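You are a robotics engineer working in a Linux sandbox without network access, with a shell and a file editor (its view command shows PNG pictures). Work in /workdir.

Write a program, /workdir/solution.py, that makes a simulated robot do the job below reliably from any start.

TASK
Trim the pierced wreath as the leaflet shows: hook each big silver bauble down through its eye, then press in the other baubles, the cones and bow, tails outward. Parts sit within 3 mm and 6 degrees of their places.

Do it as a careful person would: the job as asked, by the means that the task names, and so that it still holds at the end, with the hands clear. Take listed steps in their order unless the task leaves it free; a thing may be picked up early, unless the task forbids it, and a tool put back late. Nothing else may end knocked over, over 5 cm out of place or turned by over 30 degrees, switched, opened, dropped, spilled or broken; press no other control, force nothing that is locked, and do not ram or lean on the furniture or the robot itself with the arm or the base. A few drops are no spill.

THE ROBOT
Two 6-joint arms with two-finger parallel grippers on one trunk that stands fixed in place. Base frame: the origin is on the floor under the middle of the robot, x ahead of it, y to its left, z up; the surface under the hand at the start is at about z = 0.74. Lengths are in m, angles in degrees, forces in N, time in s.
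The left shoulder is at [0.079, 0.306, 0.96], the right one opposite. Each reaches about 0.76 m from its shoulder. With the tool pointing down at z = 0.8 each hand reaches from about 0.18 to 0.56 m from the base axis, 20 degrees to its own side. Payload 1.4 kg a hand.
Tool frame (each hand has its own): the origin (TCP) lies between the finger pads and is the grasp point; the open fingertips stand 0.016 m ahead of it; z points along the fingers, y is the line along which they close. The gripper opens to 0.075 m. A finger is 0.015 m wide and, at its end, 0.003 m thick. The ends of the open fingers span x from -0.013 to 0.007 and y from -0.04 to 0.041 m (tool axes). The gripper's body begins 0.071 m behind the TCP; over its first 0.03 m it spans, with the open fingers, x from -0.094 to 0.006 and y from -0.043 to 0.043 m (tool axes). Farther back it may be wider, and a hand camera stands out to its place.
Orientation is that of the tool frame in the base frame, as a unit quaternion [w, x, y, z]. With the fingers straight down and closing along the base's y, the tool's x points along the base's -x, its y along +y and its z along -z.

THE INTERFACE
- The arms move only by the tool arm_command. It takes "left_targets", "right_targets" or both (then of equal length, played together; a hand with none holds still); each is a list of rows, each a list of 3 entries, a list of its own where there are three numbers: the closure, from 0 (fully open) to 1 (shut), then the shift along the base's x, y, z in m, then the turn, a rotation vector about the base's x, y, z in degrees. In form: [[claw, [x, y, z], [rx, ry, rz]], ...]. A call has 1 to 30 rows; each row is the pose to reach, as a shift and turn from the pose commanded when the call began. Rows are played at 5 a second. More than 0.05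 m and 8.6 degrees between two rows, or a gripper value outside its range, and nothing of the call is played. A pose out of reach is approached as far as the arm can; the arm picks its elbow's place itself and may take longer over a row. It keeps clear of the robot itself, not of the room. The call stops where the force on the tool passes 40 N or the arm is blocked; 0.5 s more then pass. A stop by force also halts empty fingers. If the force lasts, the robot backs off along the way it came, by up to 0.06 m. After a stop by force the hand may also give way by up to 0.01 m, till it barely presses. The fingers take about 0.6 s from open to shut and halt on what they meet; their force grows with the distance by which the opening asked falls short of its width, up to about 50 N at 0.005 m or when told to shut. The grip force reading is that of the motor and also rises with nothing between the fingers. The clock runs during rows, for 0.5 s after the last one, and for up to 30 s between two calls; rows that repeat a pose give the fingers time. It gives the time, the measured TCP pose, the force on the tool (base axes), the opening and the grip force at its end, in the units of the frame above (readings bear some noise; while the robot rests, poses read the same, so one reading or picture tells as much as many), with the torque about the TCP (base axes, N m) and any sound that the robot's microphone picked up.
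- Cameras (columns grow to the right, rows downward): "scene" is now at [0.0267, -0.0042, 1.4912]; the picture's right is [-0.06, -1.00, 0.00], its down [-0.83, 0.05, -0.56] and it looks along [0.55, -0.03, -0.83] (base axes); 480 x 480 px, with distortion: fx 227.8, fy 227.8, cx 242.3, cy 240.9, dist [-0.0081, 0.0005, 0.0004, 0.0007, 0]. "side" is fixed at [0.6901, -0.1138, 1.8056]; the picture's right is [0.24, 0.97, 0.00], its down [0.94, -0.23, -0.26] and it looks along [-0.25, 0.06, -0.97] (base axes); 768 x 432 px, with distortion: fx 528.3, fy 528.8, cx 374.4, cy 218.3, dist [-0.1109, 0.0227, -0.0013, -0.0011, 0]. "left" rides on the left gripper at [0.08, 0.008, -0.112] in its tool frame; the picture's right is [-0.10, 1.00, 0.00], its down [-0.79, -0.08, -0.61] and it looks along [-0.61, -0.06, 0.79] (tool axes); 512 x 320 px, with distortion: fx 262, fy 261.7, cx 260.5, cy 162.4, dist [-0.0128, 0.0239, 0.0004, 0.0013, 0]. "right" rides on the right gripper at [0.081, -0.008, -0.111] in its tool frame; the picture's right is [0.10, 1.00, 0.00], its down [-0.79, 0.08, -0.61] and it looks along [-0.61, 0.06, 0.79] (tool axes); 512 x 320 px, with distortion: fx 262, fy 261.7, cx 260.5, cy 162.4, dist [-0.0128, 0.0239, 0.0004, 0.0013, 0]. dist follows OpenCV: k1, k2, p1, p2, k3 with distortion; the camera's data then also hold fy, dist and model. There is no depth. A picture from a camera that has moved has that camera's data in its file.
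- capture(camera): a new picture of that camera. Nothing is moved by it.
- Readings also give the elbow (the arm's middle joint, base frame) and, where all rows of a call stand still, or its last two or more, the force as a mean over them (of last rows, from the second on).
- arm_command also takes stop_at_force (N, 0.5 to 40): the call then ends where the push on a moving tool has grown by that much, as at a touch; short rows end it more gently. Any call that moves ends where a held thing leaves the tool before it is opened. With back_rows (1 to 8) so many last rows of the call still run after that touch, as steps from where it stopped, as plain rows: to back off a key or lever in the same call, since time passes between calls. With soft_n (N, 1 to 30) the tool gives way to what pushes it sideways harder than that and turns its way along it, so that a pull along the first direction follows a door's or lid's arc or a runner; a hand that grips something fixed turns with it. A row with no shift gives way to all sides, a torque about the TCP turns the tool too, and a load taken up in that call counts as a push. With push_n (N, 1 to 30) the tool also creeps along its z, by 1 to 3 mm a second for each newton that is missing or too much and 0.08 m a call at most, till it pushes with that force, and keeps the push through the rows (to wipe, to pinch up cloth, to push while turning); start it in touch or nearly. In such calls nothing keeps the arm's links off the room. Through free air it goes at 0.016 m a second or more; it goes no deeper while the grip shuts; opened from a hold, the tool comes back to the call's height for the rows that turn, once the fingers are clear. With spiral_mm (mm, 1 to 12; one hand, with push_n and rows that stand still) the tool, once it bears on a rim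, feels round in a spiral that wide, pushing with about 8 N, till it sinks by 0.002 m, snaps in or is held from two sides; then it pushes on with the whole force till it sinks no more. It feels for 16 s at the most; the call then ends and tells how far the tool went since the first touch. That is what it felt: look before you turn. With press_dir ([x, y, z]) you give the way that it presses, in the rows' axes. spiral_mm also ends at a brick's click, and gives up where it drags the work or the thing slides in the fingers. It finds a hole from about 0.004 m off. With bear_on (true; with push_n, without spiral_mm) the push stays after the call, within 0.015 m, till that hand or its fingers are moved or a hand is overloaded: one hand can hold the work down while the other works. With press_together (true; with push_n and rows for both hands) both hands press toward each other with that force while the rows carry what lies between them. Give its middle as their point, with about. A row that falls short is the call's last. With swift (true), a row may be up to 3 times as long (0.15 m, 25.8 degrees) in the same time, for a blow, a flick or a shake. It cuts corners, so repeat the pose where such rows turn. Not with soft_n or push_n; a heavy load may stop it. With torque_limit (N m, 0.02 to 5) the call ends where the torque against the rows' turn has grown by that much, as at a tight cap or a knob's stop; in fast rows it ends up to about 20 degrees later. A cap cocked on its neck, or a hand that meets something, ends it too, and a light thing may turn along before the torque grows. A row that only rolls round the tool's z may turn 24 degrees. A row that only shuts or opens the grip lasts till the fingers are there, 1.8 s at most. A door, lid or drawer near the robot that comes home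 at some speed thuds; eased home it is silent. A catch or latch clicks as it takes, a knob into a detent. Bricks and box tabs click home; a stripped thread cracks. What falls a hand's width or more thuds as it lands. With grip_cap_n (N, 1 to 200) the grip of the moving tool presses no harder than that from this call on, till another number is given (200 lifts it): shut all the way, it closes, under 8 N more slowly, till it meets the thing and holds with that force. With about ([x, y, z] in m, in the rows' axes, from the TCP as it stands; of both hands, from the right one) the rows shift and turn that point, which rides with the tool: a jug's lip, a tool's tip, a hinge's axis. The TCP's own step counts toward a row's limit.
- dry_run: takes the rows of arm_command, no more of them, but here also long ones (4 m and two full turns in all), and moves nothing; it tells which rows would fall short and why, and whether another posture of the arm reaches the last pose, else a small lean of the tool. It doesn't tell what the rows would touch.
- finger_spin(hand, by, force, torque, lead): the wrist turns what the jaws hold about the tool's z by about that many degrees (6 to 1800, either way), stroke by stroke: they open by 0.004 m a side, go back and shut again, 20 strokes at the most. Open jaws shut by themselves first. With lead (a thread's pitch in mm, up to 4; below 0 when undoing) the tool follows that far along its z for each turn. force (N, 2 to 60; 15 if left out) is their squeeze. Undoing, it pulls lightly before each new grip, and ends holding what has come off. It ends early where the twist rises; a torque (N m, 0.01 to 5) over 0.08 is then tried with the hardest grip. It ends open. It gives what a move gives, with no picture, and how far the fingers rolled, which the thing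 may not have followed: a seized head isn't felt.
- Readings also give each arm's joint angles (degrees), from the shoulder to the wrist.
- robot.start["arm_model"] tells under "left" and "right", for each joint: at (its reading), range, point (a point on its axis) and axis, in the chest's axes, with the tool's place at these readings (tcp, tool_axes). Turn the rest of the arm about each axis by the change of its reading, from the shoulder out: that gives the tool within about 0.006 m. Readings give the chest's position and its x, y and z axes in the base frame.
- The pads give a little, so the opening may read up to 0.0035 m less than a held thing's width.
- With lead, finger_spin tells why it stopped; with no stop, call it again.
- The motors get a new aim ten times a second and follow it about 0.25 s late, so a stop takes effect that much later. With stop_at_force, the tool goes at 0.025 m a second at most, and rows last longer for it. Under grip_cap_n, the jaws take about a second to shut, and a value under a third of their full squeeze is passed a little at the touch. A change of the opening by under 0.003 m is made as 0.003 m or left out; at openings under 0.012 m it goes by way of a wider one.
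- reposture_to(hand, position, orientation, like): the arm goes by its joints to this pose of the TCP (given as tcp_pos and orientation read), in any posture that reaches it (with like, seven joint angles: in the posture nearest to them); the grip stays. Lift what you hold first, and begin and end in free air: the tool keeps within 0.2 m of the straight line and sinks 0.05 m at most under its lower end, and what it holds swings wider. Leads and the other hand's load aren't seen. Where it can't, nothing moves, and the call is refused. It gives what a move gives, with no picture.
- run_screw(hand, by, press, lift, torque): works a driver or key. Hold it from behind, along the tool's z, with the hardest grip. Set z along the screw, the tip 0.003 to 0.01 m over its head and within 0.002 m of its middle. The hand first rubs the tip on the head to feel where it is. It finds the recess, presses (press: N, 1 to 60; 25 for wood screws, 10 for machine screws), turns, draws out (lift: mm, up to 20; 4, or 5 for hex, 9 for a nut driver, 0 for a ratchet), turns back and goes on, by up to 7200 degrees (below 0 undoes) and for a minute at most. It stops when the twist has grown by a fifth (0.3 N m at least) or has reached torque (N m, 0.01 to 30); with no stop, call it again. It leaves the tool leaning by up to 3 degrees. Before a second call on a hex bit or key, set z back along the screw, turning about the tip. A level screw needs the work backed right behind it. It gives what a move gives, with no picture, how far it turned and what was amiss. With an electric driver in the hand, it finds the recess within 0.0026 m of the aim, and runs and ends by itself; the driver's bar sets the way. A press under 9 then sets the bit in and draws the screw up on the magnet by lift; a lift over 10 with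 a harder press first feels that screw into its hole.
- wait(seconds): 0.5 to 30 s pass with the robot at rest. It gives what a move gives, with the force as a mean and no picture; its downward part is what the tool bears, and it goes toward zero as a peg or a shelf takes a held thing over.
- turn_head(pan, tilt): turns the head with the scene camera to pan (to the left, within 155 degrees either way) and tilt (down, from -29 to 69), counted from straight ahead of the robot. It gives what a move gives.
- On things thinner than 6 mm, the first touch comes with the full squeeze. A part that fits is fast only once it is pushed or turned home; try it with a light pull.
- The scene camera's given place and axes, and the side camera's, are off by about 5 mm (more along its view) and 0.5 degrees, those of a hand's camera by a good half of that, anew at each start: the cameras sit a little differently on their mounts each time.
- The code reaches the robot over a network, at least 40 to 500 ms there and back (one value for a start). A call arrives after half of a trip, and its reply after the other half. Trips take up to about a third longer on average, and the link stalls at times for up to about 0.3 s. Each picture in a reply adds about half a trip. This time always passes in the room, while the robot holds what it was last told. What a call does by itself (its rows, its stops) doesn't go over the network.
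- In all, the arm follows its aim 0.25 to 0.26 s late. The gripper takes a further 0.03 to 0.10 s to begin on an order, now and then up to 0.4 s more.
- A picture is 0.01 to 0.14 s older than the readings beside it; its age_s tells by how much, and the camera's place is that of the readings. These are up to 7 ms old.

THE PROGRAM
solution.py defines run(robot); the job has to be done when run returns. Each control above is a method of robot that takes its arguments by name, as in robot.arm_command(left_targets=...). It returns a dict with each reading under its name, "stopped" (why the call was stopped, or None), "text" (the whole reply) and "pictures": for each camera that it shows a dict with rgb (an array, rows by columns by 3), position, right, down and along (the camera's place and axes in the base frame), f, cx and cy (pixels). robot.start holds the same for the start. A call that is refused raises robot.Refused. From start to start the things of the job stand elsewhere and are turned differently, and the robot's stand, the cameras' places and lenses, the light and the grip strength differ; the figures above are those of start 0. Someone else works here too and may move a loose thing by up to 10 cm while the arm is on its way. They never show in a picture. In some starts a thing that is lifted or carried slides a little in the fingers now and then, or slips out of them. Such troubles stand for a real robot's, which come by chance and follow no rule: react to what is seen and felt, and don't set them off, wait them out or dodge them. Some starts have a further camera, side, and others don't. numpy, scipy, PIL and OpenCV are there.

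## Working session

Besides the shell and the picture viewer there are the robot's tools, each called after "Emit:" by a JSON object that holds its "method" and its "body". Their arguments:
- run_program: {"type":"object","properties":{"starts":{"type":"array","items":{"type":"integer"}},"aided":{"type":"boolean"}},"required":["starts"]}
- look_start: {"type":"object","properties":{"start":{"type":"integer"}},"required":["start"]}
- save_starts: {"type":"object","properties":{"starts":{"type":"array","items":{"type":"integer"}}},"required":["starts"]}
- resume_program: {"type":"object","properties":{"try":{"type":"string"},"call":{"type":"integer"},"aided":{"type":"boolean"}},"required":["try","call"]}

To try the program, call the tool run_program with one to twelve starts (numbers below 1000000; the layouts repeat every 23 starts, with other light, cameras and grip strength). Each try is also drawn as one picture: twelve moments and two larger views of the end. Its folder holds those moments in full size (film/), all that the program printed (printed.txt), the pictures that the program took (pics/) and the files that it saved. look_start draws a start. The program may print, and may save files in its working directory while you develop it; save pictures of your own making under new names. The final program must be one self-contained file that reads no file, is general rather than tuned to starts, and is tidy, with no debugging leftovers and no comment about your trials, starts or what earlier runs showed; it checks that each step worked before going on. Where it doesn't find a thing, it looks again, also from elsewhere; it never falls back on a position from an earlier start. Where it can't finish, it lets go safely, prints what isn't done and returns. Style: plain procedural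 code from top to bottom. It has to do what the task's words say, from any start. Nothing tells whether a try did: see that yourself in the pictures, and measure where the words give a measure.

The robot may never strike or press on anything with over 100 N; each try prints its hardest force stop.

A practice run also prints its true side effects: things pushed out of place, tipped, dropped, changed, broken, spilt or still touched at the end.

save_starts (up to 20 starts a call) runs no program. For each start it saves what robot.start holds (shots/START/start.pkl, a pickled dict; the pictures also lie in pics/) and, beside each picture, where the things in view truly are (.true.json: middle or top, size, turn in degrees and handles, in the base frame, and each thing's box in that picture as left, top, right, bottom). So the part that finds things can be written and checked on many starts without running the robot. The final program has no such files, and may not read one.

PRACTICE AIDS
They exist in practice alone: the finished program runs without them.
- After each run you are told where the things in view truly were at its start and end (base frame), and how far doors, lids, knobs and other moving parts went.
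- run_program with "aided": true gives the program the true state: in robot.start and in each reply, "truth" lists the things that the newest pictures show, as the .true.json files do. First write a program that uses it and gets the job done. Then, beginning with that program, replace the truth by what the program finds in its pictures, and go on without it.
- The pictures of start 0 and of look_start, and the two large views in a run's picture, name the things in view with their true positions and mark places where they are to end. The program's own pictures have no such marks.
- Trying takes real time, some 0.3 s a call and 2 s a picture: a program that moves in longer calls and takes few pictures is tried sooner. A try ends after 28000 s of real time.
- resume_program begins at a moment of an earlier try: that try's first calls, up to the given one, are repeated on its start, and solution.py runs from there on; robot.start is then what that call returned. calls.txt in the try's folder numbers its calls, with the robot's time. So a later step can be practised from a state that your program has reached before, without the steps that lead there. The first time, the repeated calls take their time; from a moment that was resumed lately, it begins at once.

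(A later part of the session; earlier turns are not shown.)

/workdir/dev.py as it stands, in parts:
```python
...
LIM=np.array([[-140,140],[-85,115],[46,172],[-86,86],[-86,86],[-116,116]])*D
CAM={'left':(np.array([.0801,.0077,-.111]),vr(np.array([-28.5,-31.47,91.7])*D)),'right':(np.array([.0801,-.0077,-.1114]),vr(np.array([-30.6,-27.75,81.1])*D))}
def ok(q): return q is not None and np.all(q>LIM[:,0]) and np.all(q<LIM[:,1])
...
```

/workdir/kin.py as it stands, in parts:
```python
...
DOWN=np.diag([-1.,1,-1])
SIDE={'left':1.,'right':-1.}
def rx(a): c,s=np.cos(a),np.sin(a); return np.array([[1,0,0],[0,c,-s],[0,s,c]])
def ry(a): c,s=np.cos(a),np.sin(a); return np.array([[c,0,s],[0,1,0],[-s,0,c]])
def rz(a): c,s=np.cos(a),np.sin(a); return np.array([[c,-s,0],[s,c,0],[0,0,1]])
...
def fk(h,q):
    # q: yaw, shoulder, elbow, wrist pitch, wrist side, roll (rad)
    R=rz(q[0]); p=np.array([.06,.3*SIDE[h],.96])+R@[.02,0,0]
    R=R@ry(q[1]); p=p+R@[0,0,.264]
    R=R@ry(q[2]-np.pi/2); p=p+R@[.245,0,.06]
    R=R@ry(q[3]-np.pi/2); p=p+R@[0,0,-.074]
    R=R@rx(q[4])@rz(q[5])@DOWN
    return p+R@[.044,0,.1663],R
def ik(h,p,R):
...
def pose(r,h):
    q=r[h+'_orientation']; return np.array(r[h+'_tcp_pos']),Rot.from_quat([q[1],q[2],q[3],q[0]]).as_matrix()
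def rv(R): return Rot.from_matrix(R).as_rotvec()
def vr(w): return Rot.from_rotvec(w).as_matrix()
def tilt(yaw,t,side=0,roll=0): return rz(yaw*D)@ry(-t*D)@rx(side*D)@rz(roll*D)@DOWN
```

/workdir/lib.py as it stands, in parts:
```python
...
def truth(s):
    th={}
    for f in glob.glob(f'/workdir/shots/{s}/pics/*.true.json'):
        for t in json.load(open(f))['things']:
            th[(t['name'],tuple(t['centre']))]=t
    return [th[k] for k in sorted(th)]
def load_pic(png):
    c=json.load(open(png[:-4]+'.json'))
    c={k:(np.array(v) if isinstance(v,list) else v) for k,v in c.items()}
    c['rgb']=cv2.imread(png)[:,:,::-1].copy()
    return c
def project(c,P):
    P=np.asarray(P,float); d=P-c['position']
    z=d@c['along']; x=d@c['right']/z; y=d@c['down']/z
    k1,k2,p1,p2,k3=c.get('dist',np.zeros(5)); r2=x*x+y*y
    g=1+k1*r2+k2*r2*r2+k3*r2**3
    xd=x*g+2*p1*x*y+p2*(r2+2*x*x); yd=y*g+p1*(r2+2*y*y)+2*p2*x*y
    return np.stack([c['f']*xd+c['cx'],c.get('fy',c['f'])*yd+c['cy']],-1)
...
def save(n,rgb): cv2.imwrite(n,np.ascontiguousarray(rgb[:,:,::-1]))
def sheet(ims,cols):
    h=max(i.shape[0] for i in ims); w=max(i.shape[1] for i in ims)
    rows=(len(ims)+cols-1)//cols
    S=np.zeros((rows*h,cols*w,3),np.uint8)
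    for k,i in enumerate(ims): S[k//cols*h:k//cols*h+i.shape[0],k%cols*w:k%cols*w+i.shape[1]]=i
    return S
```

View /workdir/v/a.png

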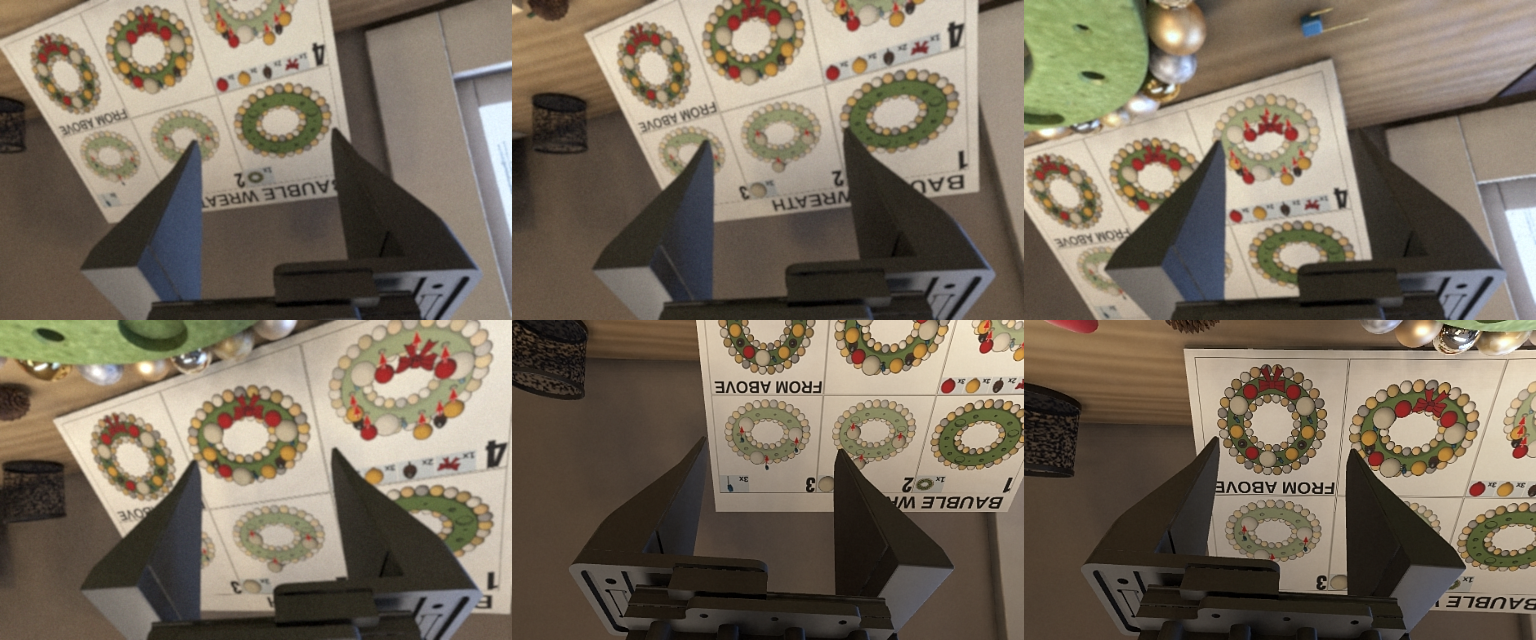

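```bash
cd /workdir; python3 -c "
from lib import *
a=load_pic('runs/004_start0/pics/018_right.png')['rgb'][30:165,180:320]
b=load_pic('runs/004_start0/pics/015_right.png')['rgb'][70:190,185:320]
f=lambda a:cv2.resize((255*(a/a.max())**.8).astype(np.uint8)[::-1,::-1],None,fx=5.5,fy=5.5,interpolation=cv2.INTER_CUBIC)
save('v/a.png',sheet([f(a),f(b)],2))
"; ls runs/004_start0 runs/004_start0/film; python3 -c "
import sys; sys.path.insert(0,'/workdir')
from lib import *
for t in truth(0): print(t)
"
```

```text
runs/004_start0:
calls.txt
film
film.png
pics
printed.txt
solution.py

runs/004_start0/film:
00_0s.png
01_0s.png
02_5s.png
03_5s.png
04_5s.png
05_12s.png
06_12s.png
07_17s.png
08_17s.png
09_17s.png
10_20s.png
11_20s.png
{'name': 'beaded wreath hook', 'centre': [0.314, 0.227, 0.744], 'size': [0.014, 0.017, 0.044], 'yaw': 78.0, 'tilt': 90, 'foot_top_z': [0.733, 0.755], 'box': [129, 72, 146, 105]}
{'name': 'beaded wreath hook', 'centre': [0.449, 0.187, 0.744], 'size': [0.014, 0.017, 0.044], 'yaw': 105.0, 'tilt': 90, 'foot_top_z': [0.733, 0.755], 'box': [144, 162, 159, 185]}
{'name': 'beaded wreath hook', 'centre': [0.655, 0.193, 0.744], 'size': [0.014, 0.017, 0.044], 'yaw': -2.0, 'tilt': 90, 'foot_top_z': [0.733, 0.755]}
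{'name': 'big eyed bauble', 'centre': [0.408, 0.32, 0.786], 'size': [0.057, 0.057, 0.076], 'yaw': -151.0, 'tilt': 114, 'foot_top_z': [0.745, 0.828], 'box': [199, 135, 242, 184]}
{'name': 'big eyed bauble', 'centre': [0.483, 0.318, 0.786], 'size': [0.057, 0.057, 0.076], 'yaw': -151.0, 'tilt': 114, 'foot_top_z': [0.745, 0.828], 'box': [207, 180, 250, 222]}
{'name': 'big eyed bauble', 'centre': [0.558, 0.316, 0.786], 'size': [0.057, 0.057, 0.076], 'yaw': -151.0, 'tilt': 114, 'foot_top_z': [0.745, 0.828], 'box': [218, 215, 256, 253]}
{'name': 'capless gold bauble', 'centre': [0.372, -0.312, 0.782], 'size': [0.042, 0.042, 0.053], 'yaw': -93.0, 'tilt': 0, 'foot_top_z': [0.756, 0.809]}
{'name': 'capless gold bauble', 'centre': [0.477, -0.416, 0.758], 'size': [0.042, 0.042, 0.053], 'yaw': -30.0, 'tilt': 58, 'foot_top_z': [0.726, 0.79]}
{'name': 'capless gold bauble', 'centre': [0.587, -0.402, 0.758], 'size': [0.042, 0.042, 0.053], 'yaw': 52.0, 'tilt': 58, 'foot_top_z': [0.726, 0.79]}
{'name': 'capless red bauble', 'centre': [0.376, -0.241, 0.782], 'size': [0.042, 0.042, 0.053], 'yaw': -93.0, 'tilt': 0, 'foot_top_z': [0.756, 0.809]}
{'name': 'capless red bauble', 'centre': [0.438, -0.244, 0.782], 'size': [0.042, 0.042, 0.053], 'yaw': -93.0, 'tilt': 0, 'foot_top_z': [0.756, 0.809]}
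{'name': 'capless red bauble', 'centre': [0.5, -0.247, 0.782], 'size': [0.042, 0.042, 0.053], 'yaw': -93.0, 'tilt': 0, 'foot_top_z': [0.756, 0.809]}
{'name': 'pierced wreath', 'centre': [0.517, -0.013, 0.756], 'size': [0.333, 0.332, 0.033], 'yaw': -90.0, 'tilt': 0, 'foot_top_z': [0.74, 0.773], 'box': [-5, 140, 137, 282]}
{'name': 'stemmed pine cone', 'centre': [0.375, -0.427, 0.753], 'size': [0.027, 0.026, 0.06], 'yaw': -61.0, 'tilt': 90, 'foot_top_z': [0.74, 0.766]}
{'name': 'stemmed pine cone', 'centre': [0.663, -0.216, 0.753], 'size': [0.027, 0.026, 0.06], 'yaw': -175.0, 'tilt': 90, 'foot_top_z': [0.74, 0.766], 'box': [-5, 270, 21, 286]}
{'name': 'velvet bow', 'centre': [0.603, -0.289, 0.77], 'size': [0.078, 0.073, 0.045], 'yaw': -93.0, 'tilt': 0, 'foot_top_z': [0.748, 0.793]}
```

View /workdir/v/a.png

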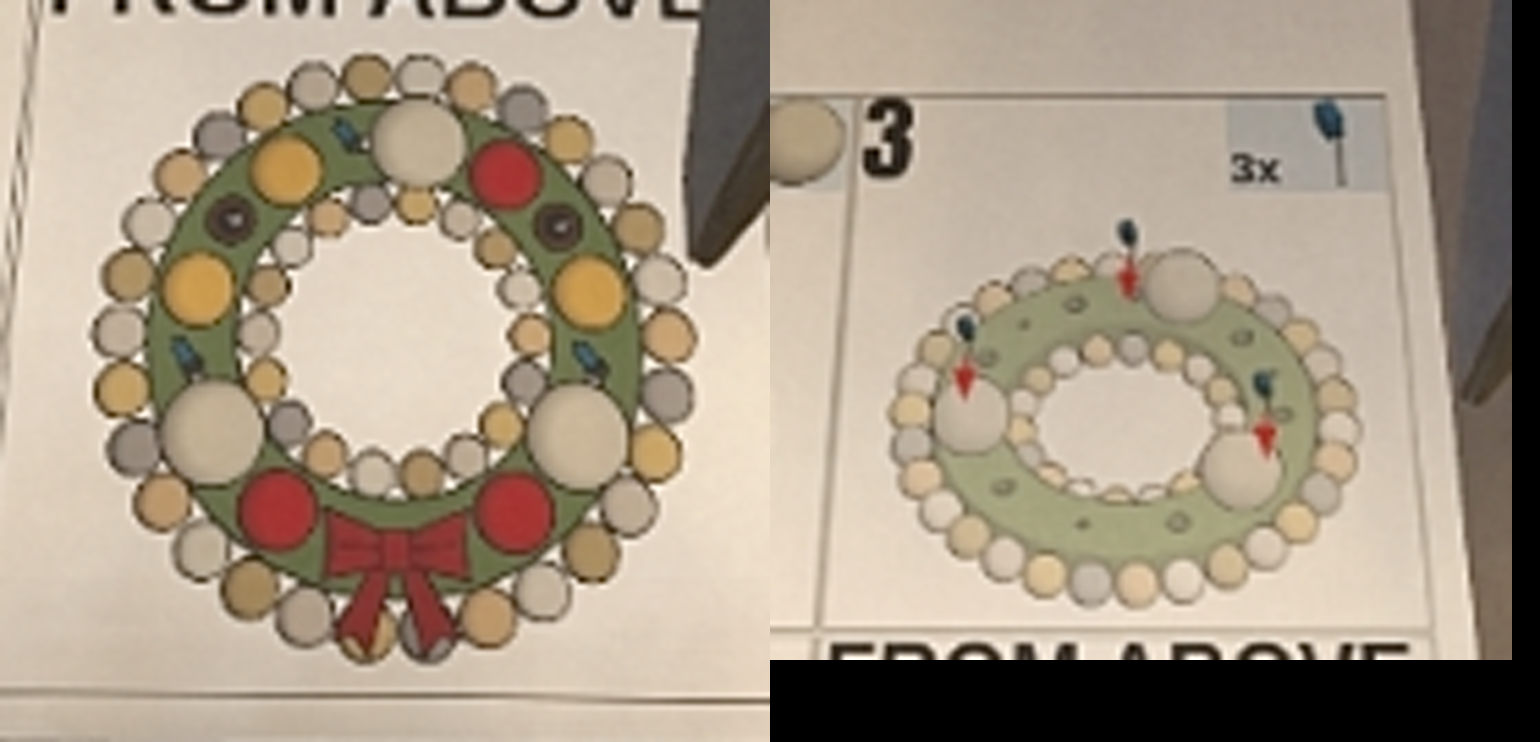

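```bash
cd /workdir; python3 -c "
from lib import *
log=pickle.load(open('runs/006_start22/log.pkl','rb'))
P=[l for l in log if l[0]=='pic']
print([(i,l[1],l[2]) for i,l in enumerate(P)])
T=truth(22)
ims=[]
for l in P:
    c=l[3]
    for t in T:
        if 'hook' in t['name'] or 'big' in t['name']:
            d=np.array(t['centre'])-c['position']; z=d@c['along']
            if z<0.05 or np.linalg.norm(d)>0.21: continue
            uv=project(c,t['centre'])
            if 50<uv[0]<460 and 40<uv[1]<170:
                a=cv2.getRectSubPix(c['rgb'],(130,130),tuple(uv))
                ims.append(cv2.resize((255*(a/255)**.75).astype(np.uint8),None,fx=2.4,fy=2.4,interpolation=cv2.INTER_CUBIC))
print(len(ims))
save('v/a.png',sheet(ims[:20],5))
"
```

```text
[(0, 'left', 'hook'), (1, 'left', 'hook'), (2, 'left', 'hook'), (3, 'left', 'hook'), (4, 'left', 'hook'), (5, 'left', 'big'), (6, 'left', 'big'), (7, 'left', 'big'), (8, 'left', 'big'), (9, 'left', 'wreath'), (10, 'left', 'wreath'), (11, 'left', 'wreath'), (12, 'left', 'wreath'), (13, 'left', 'wreath'), (14, 'left', 'wreath'), (15, 'left', 'near'), (16, 'left', 'near'), (17, 'left', 'near'), (18, 'left', 'near'), (19, 'left', 'near'), (20, 'left', 'near'), (21, 'right', 'wreath'), (22, 'right', 'wreath'), (23, 'right', 'wreath'), (24, 'right', 'near'), (25, 'right', 'near'), (26, 'right', 'near'), (27, 'right', 'near'), (28, 'right', 'near'), (29, 'right', 'near'), (30, 'right', 'cone'), (31, 'right', 'cone'), (32, 'right', 'cone'), (33, 'right', 'cone'), (34, 'right', 'cone'), (35, 'right', 'cone'), (36, 'right', 'cone'), (37, 'right', 'cone'), (38, 'right', 'gold'), (39, 'right', 'gold'), (40, 'right', 'gold'), (41, 'right', 'gold'), (42, 'right', 'red'), (43, 'right', 'red'), (44, 'right', 'red'), (45, 'right', 'red'),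 (46, 'right', 'red'), (47, 'right', 'red'), (48, 'right', 'red'), (49, 'right', 'red'), (50, 'right', 'bow'), (51, 'right', 'bow')]
8
```

View /workdir/v/a.png

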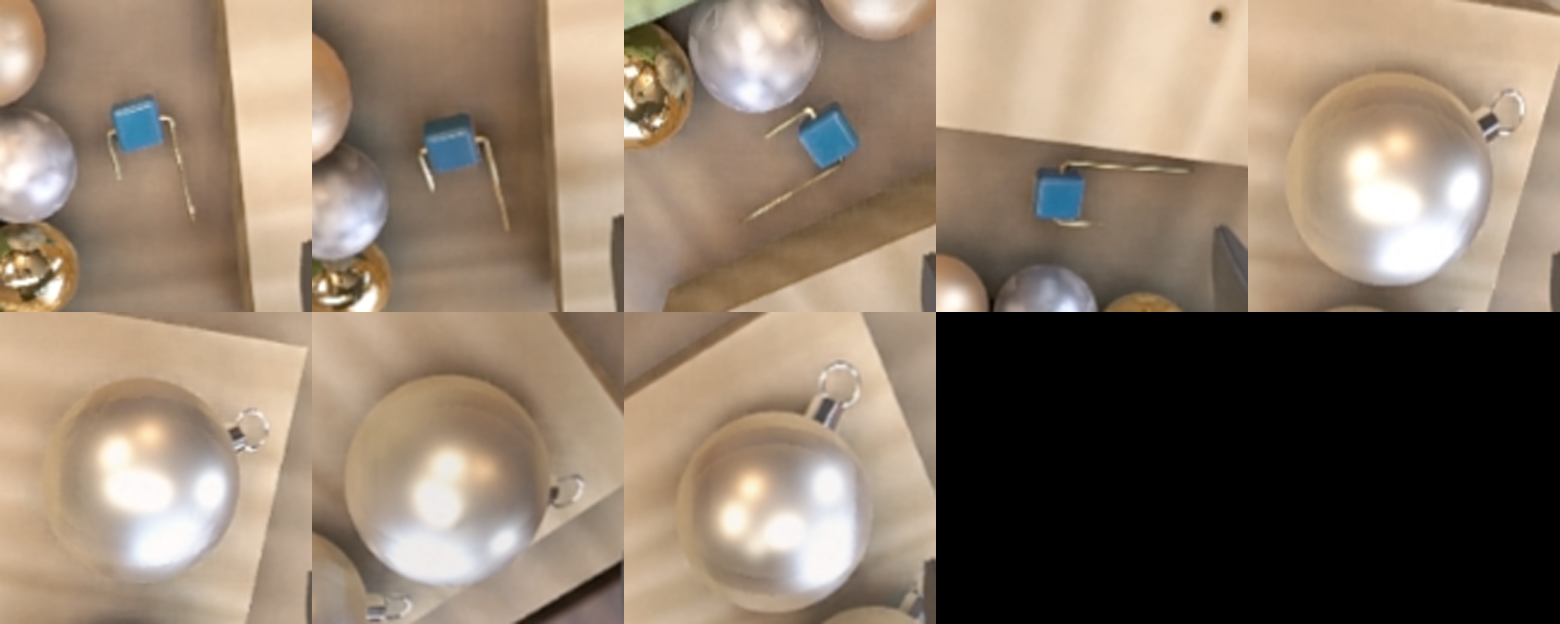

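```bash
cd /workdir; cat fr.py | head -40; cat > d2.py <<'EOF'
from kin import *
from dev import LIM,CAM,ok
import pickle
np.set_printoptions(precision=2,suppress=True,linewidth=200)
def frames(h,q):
    A=[];O=[];C=[]
    R=rz(q[0]); p=np.array([.06,.3*SIDE[h],.96]); A.append(R[:,2]);O.append(p); p=p+R@[.02,0,0]
    A.append(R[:,1]);O.append(p); R=R@ry(q[1]); C.append(p+R@[0,0,.13]); p=p+R@[0,0,.264]
    A.append(R[:,1]);O.append(p); R=R@ry(q[2]-np.pi/2); C.append(p+R@[.125,0,.05]); p=p+R@[.245,0,.06]
    A.append(R[:,1]);O.append(p); R=R@ry(q[3]-np.pi/2); C.append(p+R@[.0,0,-.055]); p=p+R@[0,0,-.074]
    A.append(R[:,0]);O.append(p); R=R@rx(q[4]); C.append(p); A.append(R[:,2]);O.append(p); R=R@rz(q[5])@DOWN; C.append(p+R@[.02,0,.07])
    return np.array(A),np.array(O),np.array(C)
M=np.array([1.47,.98,.47,.4,.75])
def grav(h,q):
    A,O,C=frames(h,q)
    return np.array([0]+[sum(M[k]*np.cross(C[k]-O[j],[0,0,-9.81])@A[j] for k in range(j-1,5)) for j in range(1,6)])
DB=np.array([.3,1.2,.85,.8,.7,.75])*D
class Bot:
    def __init__(s,robot,cal=None,qc=None):
        s.r=robot; s.last=robot.start; s.log=[]
        s.qc={h:ik(h,*pose(robot.start,h)) for h in SIDE} if qc is None else qc
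        s.claw={h:0 for h in SIDE}; s.dir={h:np.zeros(6) for h in SIDE}
        s.X=pickle.load(open(f'/workdir/cal{cal}.pkl','rb')) if cal is not None else np.zeros(63)
    def q(s,h): return ik(h,*pose(s.last,h))
    def model(s,h,q,lag):
        o=s.X[5:].reshape(2,-1)[0 if h=='left' else 1]
        dq=o[:6]*D+o[12:18]*D*grav(h,q)/[1,6,5,1,.5,.15]+o[18:24]*D*np.clip(lag/(D*np.array([.4,1.3,.9,.9,.7,.85])),-1,1)
        p,R=fk(h,q+dq); b=np.array([.06,.3*SIDE[h],.92]); Rb=vr(np.r_[o[27:29],0]*D); p=b+Rb@(p-b)+o[24:27]*1e-3; R=Rb@R
        return p,R,p+R@(CAM[h][0]+o[6:9]*1e-3),R@vr(o[9:12]*D)@CAM[h][1]
    def true(s,h): q=s.q(h); return s.model(h,q,s.qc[h]-q)[:2]
    def solve(s,h,p,R,lag=np.zeros(6)):
        q0=ik(h,np.array(p,float),R)
        if q0 is None: return None
        q=q0.copy()
        for i in range(3):
            q1=ik(h,*s.model(h,q,lag)[:2])
            if q1 is None: return None
            q=q+q0-q1
        return q
    def play(s,h,Q,claw=None,**kw):
        p0,R0=fk(h,s.qc[h]); rows=[]
        if claw is not None: s.claw[h]=claw
        for q in Q:
            p,R=fk(h,q); rows.append([s.claw[h],list(p-p0),list(rv(R@R0.T)/D)])
        r=s.r.arm_command(**{h+'_targets':rows},**kw); r.pop('pictures',None); s.last=r; s.qc[h]=Q[-1].copy()
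        s.log.append(('move',{h:s.qc[h].copy() for h in SIDE},r,h,np.array(Q)))
        if r['stopped']: print('STOP',r['stopped'])
        for k in r:
            if 'out of reach' in k or 'sound' in k: print(k,r[k])
        return r
    def db(s,h,q):
        g=np.abs(grav(h,q)); return np.array([.3,.55+.1*g[1],.85,.65+.2*g[3],.7,.75])*D
    def goq(s,h,q,hold=2,step=1.,**kw):
        q0=s.q(h); d=np.where(np.abs(q-q0)>.02*D,np.sign(q-q0),s.dir[h]); s.dir[h]=d
        qc=q+d*s.db(h,q)+np.array([0,0,-.2,0,0,0])*D; c=s.qc[h]
        p,R=fk(h,qc); p0,R0=fk(h,c)
        n=int(max(np.linalg.norm(p-p0)/0.03,np.abs(qc-c).sum()/D/12,np.linalg.norm(rv(R@R0.T))/D/6)/step)+1
        Q=[c+(qc-c)*k/n for k in list(range(1,n+1))+[n]*hold]
        for i in range(0,len(Q),30): r=s.play(h,Q[i:i+30],**kw)
        return r
    def go(s,h,p,R,**kw):
        q=s.solve(h,p,R)
        if not ok(q): raise Exception(f'unreachable {h} {p} {q if q is None else q/D}')
        return s.goq(h,q,**kw)
    def err(s,h,p,R):
        p1,R1=s.true(h); return np.r_[(p1-p)*1e3,rv(R1@R.T)/D]
    def fine(s,h,p,R,n=5,tol=.4,show=False):
        for it in range(n+1):
            q0=s.q(h); q=s.solve(h,p,R,s.qc[h]-q0); e=q-q0; E=s.err(h,p,R)
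            if show: print(it,'mm',E[:3],'dq',e/D,'lag',(s.qc[h]-q0)/D)
            if it==n or (np.linalg.norm(E[:3])<tol and np.abs(E[3:]).max()<.6): return E
            qc=s.qc[h].copy(); db=s.db(h,q)
            for j in range(6):
                if abs(e[j])<[.02,.02,.03,.04,.05,.15][j]*D: continue
                if np.sign(e[j])==s.dir[h][j]: qc[j]+=e[j]
                else: s.dir[h][j]=np.sign(e[j]); qc[j]=q[j]+.85*db[j]*s.dir[h][j]+(-.2*D if j==2 else 0)
            s.play(h,[qc]*3)
    def cap(s,h,tag=''):
        r=s.r.capture(camera=h); c=r['pictures'][h]
        s.log.append(('pic',h,tag,c,s.last,r.get('truth'),{h:s.qc[h].copy() for h in SIDE}))
        s.truth=r.get('truth')
        return c
    def dump(s): pickle.dump(s.log,open('log.pkl','wb'))
EOF
cat > solution.py <<'EOF'
import sys; sys.path.insert(0,'/workdir')
from d2 import *
def run(robot):
    b=Bot(robot,17); rs=np.random.RandomState(0)
    for k in range(7):
        p=np.array([.38,-.1,.86])+rs.uniform(-1,1,3)*[.08,.08,.02]; R=tilt(30,rs.uniform(-10,45),rs.uniform(-20,20),rs.uniform(-60,60))
        b.go('right',p,R); print(); b.fine('right',p,R,6,show=True,tol=.25)
    b.dump()
EOF
```

```text
from lib import *; from kin import *
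from wm5 import frames,grav
np.set_printoptions(precision=2,suppress=True,linewidth=200)
def jac(h,q):
    A,O,C=frames(h,q); p,R=fk(h,q); return np.vstack([np.cross(A,p-O).T,A.T])
for f in('005_start0','005_start5','007_start4','007_start8','007_start17'):
    log=pickle.load(open(f'runs/{f}/log.pkl','rb'))
    log=[l[-4:] for l in log if not(isinstance(l[0],str) and l[0]=='pic')]
    for h in SIDE:
        E=[];T=[];M=[];Gs=[];H=[];prev=None
        for qc,r,n,hold in log:
            q=ik(h,*pose(r,h))
            if prev is not None and np.abs(qc[h]-pc).max()>0:
                E.append((qc[h]-q)/D); T.append(jac(h,q).T@np.r_[r[h+'_wrist_force'],r[h+'_ft_torque']]); M.append((q-prev)/D); Gs.append(grav(h,q));H.append(hold)
            prev=q;pc=qc[h]
        E,T,M,Gs,H=map(np.array,(E,T,M,Gs,H))
        kp=[];out=[]
        for j in range(6):
            A=np.c_[E[:,j]*D,np.ones(len(E))]; kp.append(np.linalg.lstsq(A,T[:,j],rcond=None)[0][0])
            m=(np.abs(M[:,j])>.3)&((H>0)|(H.max()==0)); sg=np.sign(M[m,j]); g=Gs[m,j]
            A=np.c_[sg,np.ones(m.sum())] if j not in(1,2) else np.c_[sg,np.ones(m.sum()),sg*(np.abs(g)-5)/5]
            x=np.linalg.lstsq(A,E[m,j],rcond=None)[0]; out.append(str(x)+'~%.2f'%np.std(E[m,j]-A@x))
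        print(f,h,'kp',np.array(kp),' '.join(out))
```

Emit:
{"method": "run_program", "body": {"starts": [17]}}

```text
start 17: the program ran to its end; ended at 71 s after 49 calls; force stops 0; side effects: none; picture: runs/009_start17/film.png
truly, at the start (base frame, m): pierced wreath middle [0.411, 0.006, 0.756], turned -88.0 degrees; big eyed bauble middle [0.296, 0.31, 0.786], turned -149.0 degrees; big eyed bauble middle [0.371, 0.31, 0.786], turned -149.0 degrees; big eyed bauble middle [0.446, 0.31, 0.786], turned -149.0 degrees; beaded wreath hook middle [0.555, 0.201, 0.744], turned -94.0 degrees; capless red bauble middle [0.283, -0.253, 0.782], turned -88.0 degrees; capless gold bauble middle [0.343, -0.435, 0.758], turned 100.0 degrees; beaded wreath hook middle [0.328, 0.389, 0.744], turned -12.0 degrees; capless red bauble middle [0.501, -0.376, 0.759], turned 146.0 degrees; capless gold bauble middle [0.348, -0.323, 0.782], turned -88.0 degrees; beaded wreath hook middle [0.228, 0.335, 0.744], turned -56.0 degrees; capless red bauble middle [0.393, -0.18, 0.758], turned 88.0 degrees; capless gold bauble middle [0.397, -0.401, 0.758], turned 136.0 degrees; stemmed pine cone middle [0.227, -0.258, 0.753], turned 8.0 degrees; stemmed pine cone middle [0.466, -0.318, 0.778], turned -88.0 degrees; velvet bow middle [0.655, -0.294, 0.754], turned 148.0 degrees
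truly, at the end (base frame, m): pierced wreath middle [0.411, 0.006, 0.756], turned -88.0 degrees; big eyed bauble middle [0.296, 0.31, 0.786], turned -149.0 degrees; big eyed bauble middle [0.371, 0.31, 0.786], turned -149.0 degrees; big eyed bauble middle [0.446, 0.31, 0.786], turned -149.0 degrees; beaded wreath hook middle [0.555, 0.201, 0.744], turned -94.0 degrees; capless red bauble middle [0.283, -0.253, 0.782], turned -88.0 degrees; capless gold bauble middle [0.343, -0.435, 0.758], turned 100.0 degrees; beaded wreath hook middle [0.328, 0.389, 0.744], turned -12.0 degrees; capless red bauble middle [0.501, -0.376, 0.759], turned 146.0 degrees; capless gold bauble middle [0.348, -0.323, 0.782], turned -88.0 degrees; beaded wreath hook middle [0.228, 0.335, 0.744], turned -56.0 degrees; capless red bauble middle [0.393, -0.18, 0.758], turned 88.0 degrees; capless gold bauble middle [0.397, -0.401, 0.758], turned 136.0 degrees; stemmed pine cone middle [0.227, -0.258, 0.753], turned 8.0 degrees; stemmed pine cone middle [0.466, -0.318, 0.778], turned -88.0 degrees; velvet bow middle [0.655, -0.294, 0.754], turned 148.0 degrees
01 -1.13  1.22 -0.78  0.62]
5 mm [ 0.7   0.54 -0.19] dq [-0.07 -0.4   0.62 -0.56  0.18 -0.16] lag [ 0.1  -1.42  1.08 -1.14 -0.6   0.53]
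6 mm [-0.41 -0.88 -2.58] dq [ 0.01 -0.32 -0.06 -0.03  0.1  -0.06] lag [-0.12 -1.73  1.02 -1.17  0.64 -0.59]

0 mm [ 0.61 -2.25 -1.14] dq [ 0.01 -0.19  0.16 -0.49  0.75  0.26] lag [ 0.19 -1.15  0.78 -1.29  0.05 -0.45]
1 mm [0.5  0.4  1.05] dq [-0.15  0.13  0.05 -0.01  0.42  0.4 ] lag [ 0.09 -1.02  0.83 -1.3   0.99  0.91]
2 mm [0.05 0.07 0.33] dq [ 0.27  0.15 -0.21  0.37 -0.67 -0.52] lag [ 0.05  0.88  0.62 -0.92  0.33  0.43]
3 mm [0.05 0.26 0.09] dq [ 0.1   0.06 -0.18  0.35 -0.28 -0.12] lag [ 0.24  0.93 -1.04  0.97 -0.83 -0.65]
4 mm [ 0.17 -2.35 -0.15] dq [ 0.3   0.14  0.09 -0.64  0.04  0.01] lag [ 0.43  1.05 -0.95  0.36 -0.79 -0.53]
5 mm [-1.94 -0.74 -1.28] dq [-0.35 -0.03 -0.   -0.53  0.47  0.28] lag [ 0.21  1.02  0.47 -1.18 -0.38 -0.29]
6 mm [-1.07  2.02 -0.12] dq [-0.33 -0.11  0.01  0.2  -0.1   0.05] lag [-0.28 -0.84  0.48 -0.98  0.46  0.6 ]

0 mm [-0.78  0.15 -0.48] dq [ 0.02  0.08 -0.14  0.07 -0.28  0.14] lag [ 0.2   1.37 -1.16  0.73 -0.95  0.81]
1 mm [ 0.9  -0.42 -1.1 ] dq [-0.01 -0.55  0.44 -0.34  0.43  0.13] lag [ 0.19  0.85 -0.73  0.41 -0.53  0.8 ]
2 mm [ 0.5  -0.16 -1.22] dq [ 0.05 -0.46  0.36 -0.28  0.05 -0.05] lag [ 0.23 -1.48  0.83 -0.8   0.6   0.64]
3 mm [-0.2  -0.8  -0.19] dq [ 0.01  0.01 -0.09 -0.05  0.08 -0.07] lag [ 0.24 -1.47  0.74 -0.84  0.68  0.62]
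4 mm [0.31 0.28 0.44] dq [ 0.1  -0.02  0.19 -0.15 -0.23 -0.14] lag [ 0.29 -1.49 -0.68 -0.99  0.45  0.56]
5 mm [-0.03  0.76  0.7 ] dq [ 0.03  0.01  0.23 -0.2  -0.26 -0.04] lag [ 0.31 -1.47  0.7  -1.19 -0.81  0.64]
6 mm [0.75 1.77 0.93] dq [-0.05 -0.01  0.26  0.07 -0.05  0.04] lag [ 0.28 -1.48  0.95 -1.12 -0.86  0.72]

0 mm [ 0.91 -0.66  0.06] dq [ 0.1  -0.25  0.4  -0.39  0.12 -0.09] lag [-0.13 -1.48  1.02 -1.12  0.8  -0.76]
1 mm [-0.26  0.52 -0.75] dq [ 0.03 -0.2   0.15 -0.15 -0.18  0.37] lag [ 0.13 -1.68  1.17 -1.27  0.62 -0.35]
2 mm [ 0.43 -0.8   0.32] dq [ 0.21  0.23 -0.3   0.33 -0.2  -0.07] lag [ 0.26 -1.45  0.87 -0.94 -0.75  0.49]
3 mm [ 0.75 -0.8   0.28] dq [ 0.13  0.28 -0.42  0.57  0.03 -0.12] lag [ 0.34  1.21 -1.28  1.12 -0.71  0.44]
4 mm [-0.32  0.22 -0.33] dq [-0.14 -0.01 -0.08  0.08  0.19 -0.01] lag [ 0.26  1.2  -1.36  1.2  -0.56  0.54]
5 mm [-0.89  0.1  -0.59] dq [-0.17 -0.11  0.06 -0.22  0.16 -0.06] lag [-0.16  1.11 -1.29  0.98  0.71  0.49]
6 mm [-0.66  0.79 -0.5 ] dq [-0.12 -0.12  0.09 -0.11 -0.07 -0.  ] lag [-0.24 -1.08  0.56 -0.68  0.64  0.55]
```

```bash
cd /workdir; cat > solution.py <<'EOF'
import sys; sys.path.insert(0,'/workdir')
from d2 import *
def run(robot):
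    b=Bot(robot,17); h='right'
    b.go(h,[.38,-.1,.86],tilt(30,20,5,20)); q0=b.q(h); c0=b.qc[h].copy()
    def sh(t): print(t,'cmd',(b.qc[h]-c0)/D,'q',(b.q(h)-q0)/D,b.last[h+'_joint angles'])
    for k in range(4): b.play(h,[b.qc[h]]*2); sh('still')
    for j in(0,1,4):
      for sg in(1,-1):
        for k in range(6):
            q=b.qc[h].copy(); q[j]+=sg*D*(.15 if j==0 else .4); b.play(h,[q]*3); sh(j)
    b.dump()
EOF
```

```text
(no output)
```

Emit:
{"method": "run_program", "body": {"starts": [17]}}

```text
start 17: the program ran to its end; ended at 49 s after 41 calls; force stops 0; side effects: none; picture: runs/010_start17/film.png
truly, at the start (base frame, m): pierced wreath middle [0.411, 0.006, 0.756], turned -88.0 degrees; big eyed bauble middle [0.296, 0.31, 0.786], turned -149.0 degrees; big eyed bauble middle [0.371, 0.31, 0.786], turned -149.0 degrees; big eyed bauble middle [0.446, 0.31, 0.786], turned -149.0 degrees; beaded wreath hook middle [0.555, 0.201, 0.744], turned -94.0 degrees; capless red bauble middle [0.283, -0.253, 0.782], turned -88.0 degrees; capless gold bauble middle [0.343, -0.435, 0.758], turned 100.0 degrees; beaded wreath hook middle [0.328, 0.389, 0.744], turned -12.0 degrees; capless red bauble middle [0.501, -0.376, 0.759], turned 146.0 degrees; capless gold bauble middle [0.348, -0.323, 0.782], turned -88.0 degrees; beaded wreath hook middle [0.228, 0.335, 0.744], turned -56.0 degrees; capless red bauble middle [0.393, -0.18, 0.758], turned 88.0 degrees; capless gold bauble middle [0.397, -0.401, 0.758], turned 136.0 degrees; stemmed pine cone middle [0.227, -0.258, 0.753], turned 8.0 degrees; stemmed pine cone middle [0.466, -0.318, 0.778], turned -88.0 degrees; velvet bow middle [0.655, -0.294, 0.754], turned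 148.0 degrees
truly, at the end (base frame, m): pierced wreath middle [0.411, 0.006, 0.756], turned -88.0 degrees; big eyed bauble middle [0.296, 0.31, 0.786], turned -149.0 degrees; big eyed bauble middle [0.371, 0.31, 0.786], turned -149.0 degrees; big eyed bauble middle [0.446, 0.31, 0.786], turned -149.0 degrees; beaded wreath hook middle [0.555, 0.201, 0.744], turned -94.0 degrees; capless red bauble middle [0.283, -0.253, 0.782], turned -88.0 degrees; capless gold bauble middle [0.343, -0.435, 0.758], turned 100.0 degrees; beaded wreath hook middle [0.328, 0.389, 0.744], turned -12.0 degrees; capless red bauble middle [0.501, -0.376, 0.759], turned 146.0 degrees; capless gold bauble middle [0.348, -0.323, 0.782], turned -88.0 degrees; beaded wreath hook middle [0.228, 0.335, 0.744], turned -56.0 degrees; capless red bauble middle [0.393, -0.18, 0.758], turned 88.0 degrees; capless gold bauble middle [0.397, -0.401, 0.758], turned 136.0 degrees; stemmed pine cone middle [0.227, -0.258, 0.753], turned 8.0 degrees; stemmed pine cone middle [0.466, -0.318, 0.778], turned -88.0 degrees; velvet bow middle [0.655, -0.294, 0.754], turned 148.0 degrees
.  0.  0.  0. ] q [ 0.24  1.07  0.24 -0.26  0.19  0.43] [34.5, 17.9, 0.0, 113.8, 25.5, 87.0, -17.3]
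1 cmd [0.  1.6 0.  0.  0.  0. ] q [ 0.23  1.45  0.51 -0.56  0.24  0.39] [34.5, 18.4, 0.0, 113.8, 25.5, 87.0, -17.3]
1 cmd [0. 2. 0. 0. 0. 0.] q [ 0.16  1.92  0.44 -0.5   0.32  0.41] [34.5, 18.8, 0.0, 113.8, 25.4, 86.9, -17.3]
1 cmd [0.  2.4 0.  0.  0.  0. ] q [ 0.24  2.22  0.54 -0.55  0.23  0.35] [34.5, 19.1, 0.0, 113.9, 25.4, 86.9, -17.3]
1 cmd [0. 2. 0. 0. 0. 0.] q [ 0.24  2.21  0.53 -0.53  0.23  0.35] [34.5, 19.1, 0.0, 113.8, 25.4, 86.9, -17.3]
1 cmd [0.  1.6 0.  0.  0.  0. ] q [ 0.2   2.19  0.53 -0.51  0.24  0.38] [34.5, 19.1, 0.0, 113.8, 25.5, 86.9, -17.3]
1 cmd [0.  1.2 0.  0.  0.  0. ] q [ 0.33  2.21  0.48 -0.47  0.09  0.29] [34.5, 19.1, 0.0, 113.8, 25.5, 87.0, -17.3]
1 cmd [0.  0.8 0.  0.  0.  0. ] q [ 0.18  2.16  0.49 -0.55  0.23  0.41] [34.5, 19.1, 0.0, 113.8, 25.5, 87.0, -17.3]
1 cmd [0.  0.4 0.  0.  0.  0. ] q [ 0.18  2.14  0.47 -0.51  0.23  0.41] [34.5, 19.1, 0.0, 113.8, 25.5, 87.0, -17.3]
1 cmd [0. 0. 0. 0. 0. 0.] q [ 0.17  2.13  0.41 -0.44  0.24  0.42] [34.5, 19.0, 0.0, 113.8, 25.5, 87.0, -17.3]
4 cmd [0.  0.  0.  0.  0.4 0. ] q [ 0.22  2.05  0.54 -0.6   0.2   0.38] [34.5, 19.0, 0.0, 113.8, 25.5, 86.9, -17.3]
4 cmd [0.  0.  0.  0.  0.8 0. ] q [ 0.23  2.11  0.44 -0.49  0.57  0.39] [34.4, 19.0, 0.0, 113.8, 25.5, 86.5, -17.3]
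4 cmd [0.  0.  0.  0.  1.2 0. ] q [ 0.25  2.01  0.54 -0.57  1.04  0.44] [34.5, 19.0, 0.0, 113.8, 25.5, 86.1, -17.3]
4 cmd [0.  0.  0.  0.  1.6 0. ] q [ 0.16  2.07  0.46 -0.51  1.53  0.44] [34.4, 19.0, 0.0, 113.8, 25.5, 85.7, -17.3]
4 cmd [0. 0. 0. 0. 2. 0.] q [ 0.16  2.04  0.4  -0.37  1.89  0.42] [34.5, 18.9, 0.0, 113.8, 25.5, 85.3, -17.3]
4 cmd [0.  0.  0.  0.  2.4 0. ] q [ 0.19  2.03  0.45 -0.45  2.24  0.43] [34.5, 19.0, 0.0, 113.8, 25.4, 84.9, -17.3]
4 cmd [0. 0. 0. 0. 2. 0.] q [ 0.18  1.95  0.62 -0.66  2.2   0.34] [34.4, 18.9, 0.0, 113.9, 25.4, 84.9, -17.3]
4 cmd [0.  0.  0.  0.  1.6 0. ] q [ 0.16  2.02  0.5  -0.49  2.23  0.36] [34.5, 19.0, 0.0, 113.8, 25.5, 85.0, -17.3]
4 cmd [0.  0.  0.  0.  1.2 0. ] q [ 0.18  2.01  0.45 -0.41  2.13  0.46] [34.4, 18.9, 0.0, 113.8, 25.5, 85.1, -17.3]
4 cmd [0.  0.  0.  0.  0.8 0. ] q [ 0.25  1.98  0.6  -0.6   1.75  0.46] [34.5, 18.9, 0.0, 113.8, 25.5, 85.4, -17.4]
4 cmd [0.  0.  0.  0.  0.4 0. ] q [ 0.19  2.04  0.45 -0.45  1.41  0.43] [34.5, 18.9, 0.0, 113.8, 25.5, 85.9, -17.3]
4 cmd [0. 0. 0. 0. 0. 0.] q [ 0.18  2.04  0.43 -0.42  1.28  0.36] [34.4, 18.9, 0.0, 113.8, 25.5, 85.8, -17.3]
```

```bash
cd /workdir; cut -c1-100 runs/010_start17/printed.txt
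```

```text
still cmd [0. 0. 0. 0. 0. 0.] q [ 0.02 -0.06  0.13 -0.19 -0.03 -0.02] [34.3, 16.9, 0.0, 113.4, 25.9,
still cmd [0. 0. 0. 0. 0. 0.] q [ 0.01  0.01  0.06 -0.07 -0.   -0.01] [34.3, 16.9, 0.0, 113.4, 25.9,
still cmd [0. 0. 0. 0. 0. 0.] q [ 0.02  0.01  0.09 -0.1  -0.01 -0.02] [34.3, 16.9, 0.0, 113.4, 25.9,
still cmd [0. 0. 0. 0. 0. 0.] q [ 0.03  0.    0.13 -0.13 -0.01 -0.03] [34.3, 16.9, 0.0, 113.4, 25.9,
0 cmd [0.15 0.   0.   0.   0.   0.  ] q [ 0.06 -0.01  0.17 -0.16 -0.02 -0.05] [34.3, 17.0, 0.0, 113.
0 cmd [0.3 0.  0.  0.  0.  0. ] q [ 0.04  0.04  0.07 -0.02  0.11 -0.06] [34.3, 17.0, 0.0, 113.4, 25.
0 cmd [0.45 0.   0.   0.   0.   0.  ] q [ 0.27  0.11  0.1  -0.1  -0.07 -0.15] [34.5, 17.0, 0.0, 113.
0 cmd [0.6 0.  0.  0.  0.  0. ] q [ 0.34  0.1   0.15 -0.15 -0.07 -0.07] [34.6, 17.0, 0.0, 113.5, 25.
0 cmd [0.75 0.   0.   0.   0.   0.  ] q [ 0.47  0.17  0.04  0.02 -0.01  0.27] [34.7, 17.0, 0.0, 113.
0 cmd [0.9 0.  0.  0.  0.  0. ] q [ 0.68  0.16  0.06 -0.03  0.08  0.35] [35.0, 17.0, 0.0, 113.5, 25.
0 cmd [0.75 0.   0.   0.   0.   0.  ] q [ 0.66  0.15  0.11 -0.06  0.09  0.38] [34.9, 17.1, 0.0, 113.
0 cmd [0.6 0.  0.  0.  0.  0. ] q [ 0.61  0.14  0.15 -0.19  0.06  0.27] [34.9, 17.0, 0.0, 113.5, 25.
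0 cmd [0.45 0.   0.   0.   0.   0.  ] q [ 0.48  0.12  0.35 -0.48  0.1   0.39] [34.8, 17.1, 0.0, 113.
0 cmd [0.3 0.  0.  0.  0.  0. ] q [ 0.36  0.09  0.39 -0.49  0.14  0.5 ] [34.7, 17.1, 0.0, 113.7, 25.
0 cmd [0.15 0.   0.   0.   0.   0.  ] q [ 0.31  0.15  0.33 -0.39  0.16  0.45] [34.6, 17.1, 0.0, 113.
0 cmd [0. 0. 0. 0. 0. 0.] q [ 0.25  0.07  0.5  -0.57  0.13  0.35] [34.5, 17.1, 0.0, 113.7, 25.5, 87.
1 cmd [0.  0.4 0.  0.  0.  0. ] q [ 0.23  0.29  0.36 -0.43  0.2   0.47] [34.5, 17.2, 0.0, 113.7, 25.
1 cmd [0.  0.8 0.  0.  0.  0. ] q [ 0.2   0.62  0.45 -0.5   0.23  0.34] [34.5, 17.6, 0.0, 113.7, 25.
1 cmd [0.  1.2 0.  0.  0.  0. ] q [ 0.24  1.07  0.24 -0.26  0.19  0.43] [34.5, 17.9, 0.0, 113.8, 25.
1 cmd [0.  1.6 0.  0.  0.  0. ] q [ 0.23  1.45  0.51 -0.56  0.24  0.39] [34.5, 18.4, 0.0, 113.8, 25.
1 cmd [0. 2. 0. 0. 0. 0.] q [ 0.16  1.92  0.44 -0.5   0.32  0.41] [34.5, 18.8, 0.0, 113.8, 25.4, 86.
1 cmd [0.  2.4 0.  0.  0.  0. ] q [ 0.24  2.22  0.54 -0.55  0.23  0.35] [34.5, 19.1, 0.0, 113.9, 25.
1 cmd [0. 2. 0. 0. 0. 0.] q [ 0.24  2.21  0.53 -0.53  0.23  0.35] [34.5, 19.1, 0.0, 113.8, 25.4, 86.
1 cmd [0.  1.6 0.  0.  0.  0. ] q [ 0.2   2.19  0.53 -0.51  0.24  0.38] [34.5, 19.1, 0.0, 113.8, 25.
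1 cmd [0.  1.2 0.  0.  0.  0. ] q [ 0.33  2.21  0.48 -0.47  0.09  0.29] [34.5, 19.1, 0.0, 113.8, 25.
1 cmd [0.  0.8 0.  0.  0.  0. ] q [ 0.18  2.16  0.49 -0.55  0.23  0.41] [34.5, 19.1, 0.0, 113.8, 25.
1 cmd [0.  0.4 0.  0.  0.  0. ] q [ 0.18  2.14  0.47 -0.51  0.23  0.41] [34.5, 19.1, 0.0, 113.8, 25.
1 cmd [0. 0. 0. 0. 0. 0.] q [ 0.17  2.13  0.41 -0.44  0.24  0.42] [34.5, 19.0, 0.0, 113.8, 25.5, 87.
4 cmd [0.  0.  0.  0.  0.4 0. ] q [ 0.22  2.05  0.54 -0.6   0.2   0.38] [34.5, 19.0, 0.0, 113.8, 25.
4 cmd [0.  0.  0.  0.  0.8 0. ] q [ 0.23  2.11  0.44 -0.49  0.57  0.39] [34.4, 19.0, 0.0, 113.8, 25.
4 cmd [0.  0.  0.  0.  1.2 0. ] q [ 0.25  2.01  0.54 -0.57  1.04  0.44] [34.5, 19.0, 0.0, 113.8, 25.
4 cmd [0.  0.  0.  0.  1.6 0. ] q [ 0.16  2.07  0.46 -0.51  1.53  0.44] [34.4, 19.0, 0.0, 113.8, 25.
4 cmd [0. 0. 0. 0. 2. 0.] q [ 0.16  2.04  0.4  -0.37  1.89  0.42] [34.5, 18.9, 0.0, 113.8, 25.5, 85.
4 cmd [0.  0.  0.  0.  2.4 0. ] q [ 0.19  2.03  0.45 -0.45  2.24  0.43] [34.5, 19.0, 0.0, 113.8, 25.
4 cmd [0. 0. 0. 0. 2. 0.] q [ 0.18  1.95  0.62 -0.66  2.2   0.34] [34.4, 18.9, 0.0, 113.9, 25.4, 84.
4 cmd [0.  0.  0.  0.  1.6 0. ] q [ 0.16  2.02  0.5  -0.49  2.23  0.36] [34.5, 19.0, 0.0, 113.8, 25.
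4 cmd [0.  0.  0.  0.  1.2 0. ] q [ 0.18  2.01  0.45 -0.41  2.13  0.46] [34.4, 18.9, 0.0, 113.8, 25.
4 cmd [0.  0.  0.  0.  0.8 0. ] q [ 0.25  1.98  0.6  -0.6   1.75  0.46] [34.5, 18.9, 0.0, 113.8, 25.
4 cmd [0.  0.  0.  0.  0.4 0. ] q [ 0.19  2.04  0.45 -0.45  1.41  0.43] [34.5, 18.9, 0.0, 113.8, 25.
4 cmd [0. 0. 0. 0. 0. 0.] q [ 0.18  2.04  0.43 -0.42  1.28  0.36] [34.4, 18.9, 0.0, 113.8, 25.5, 85.
```

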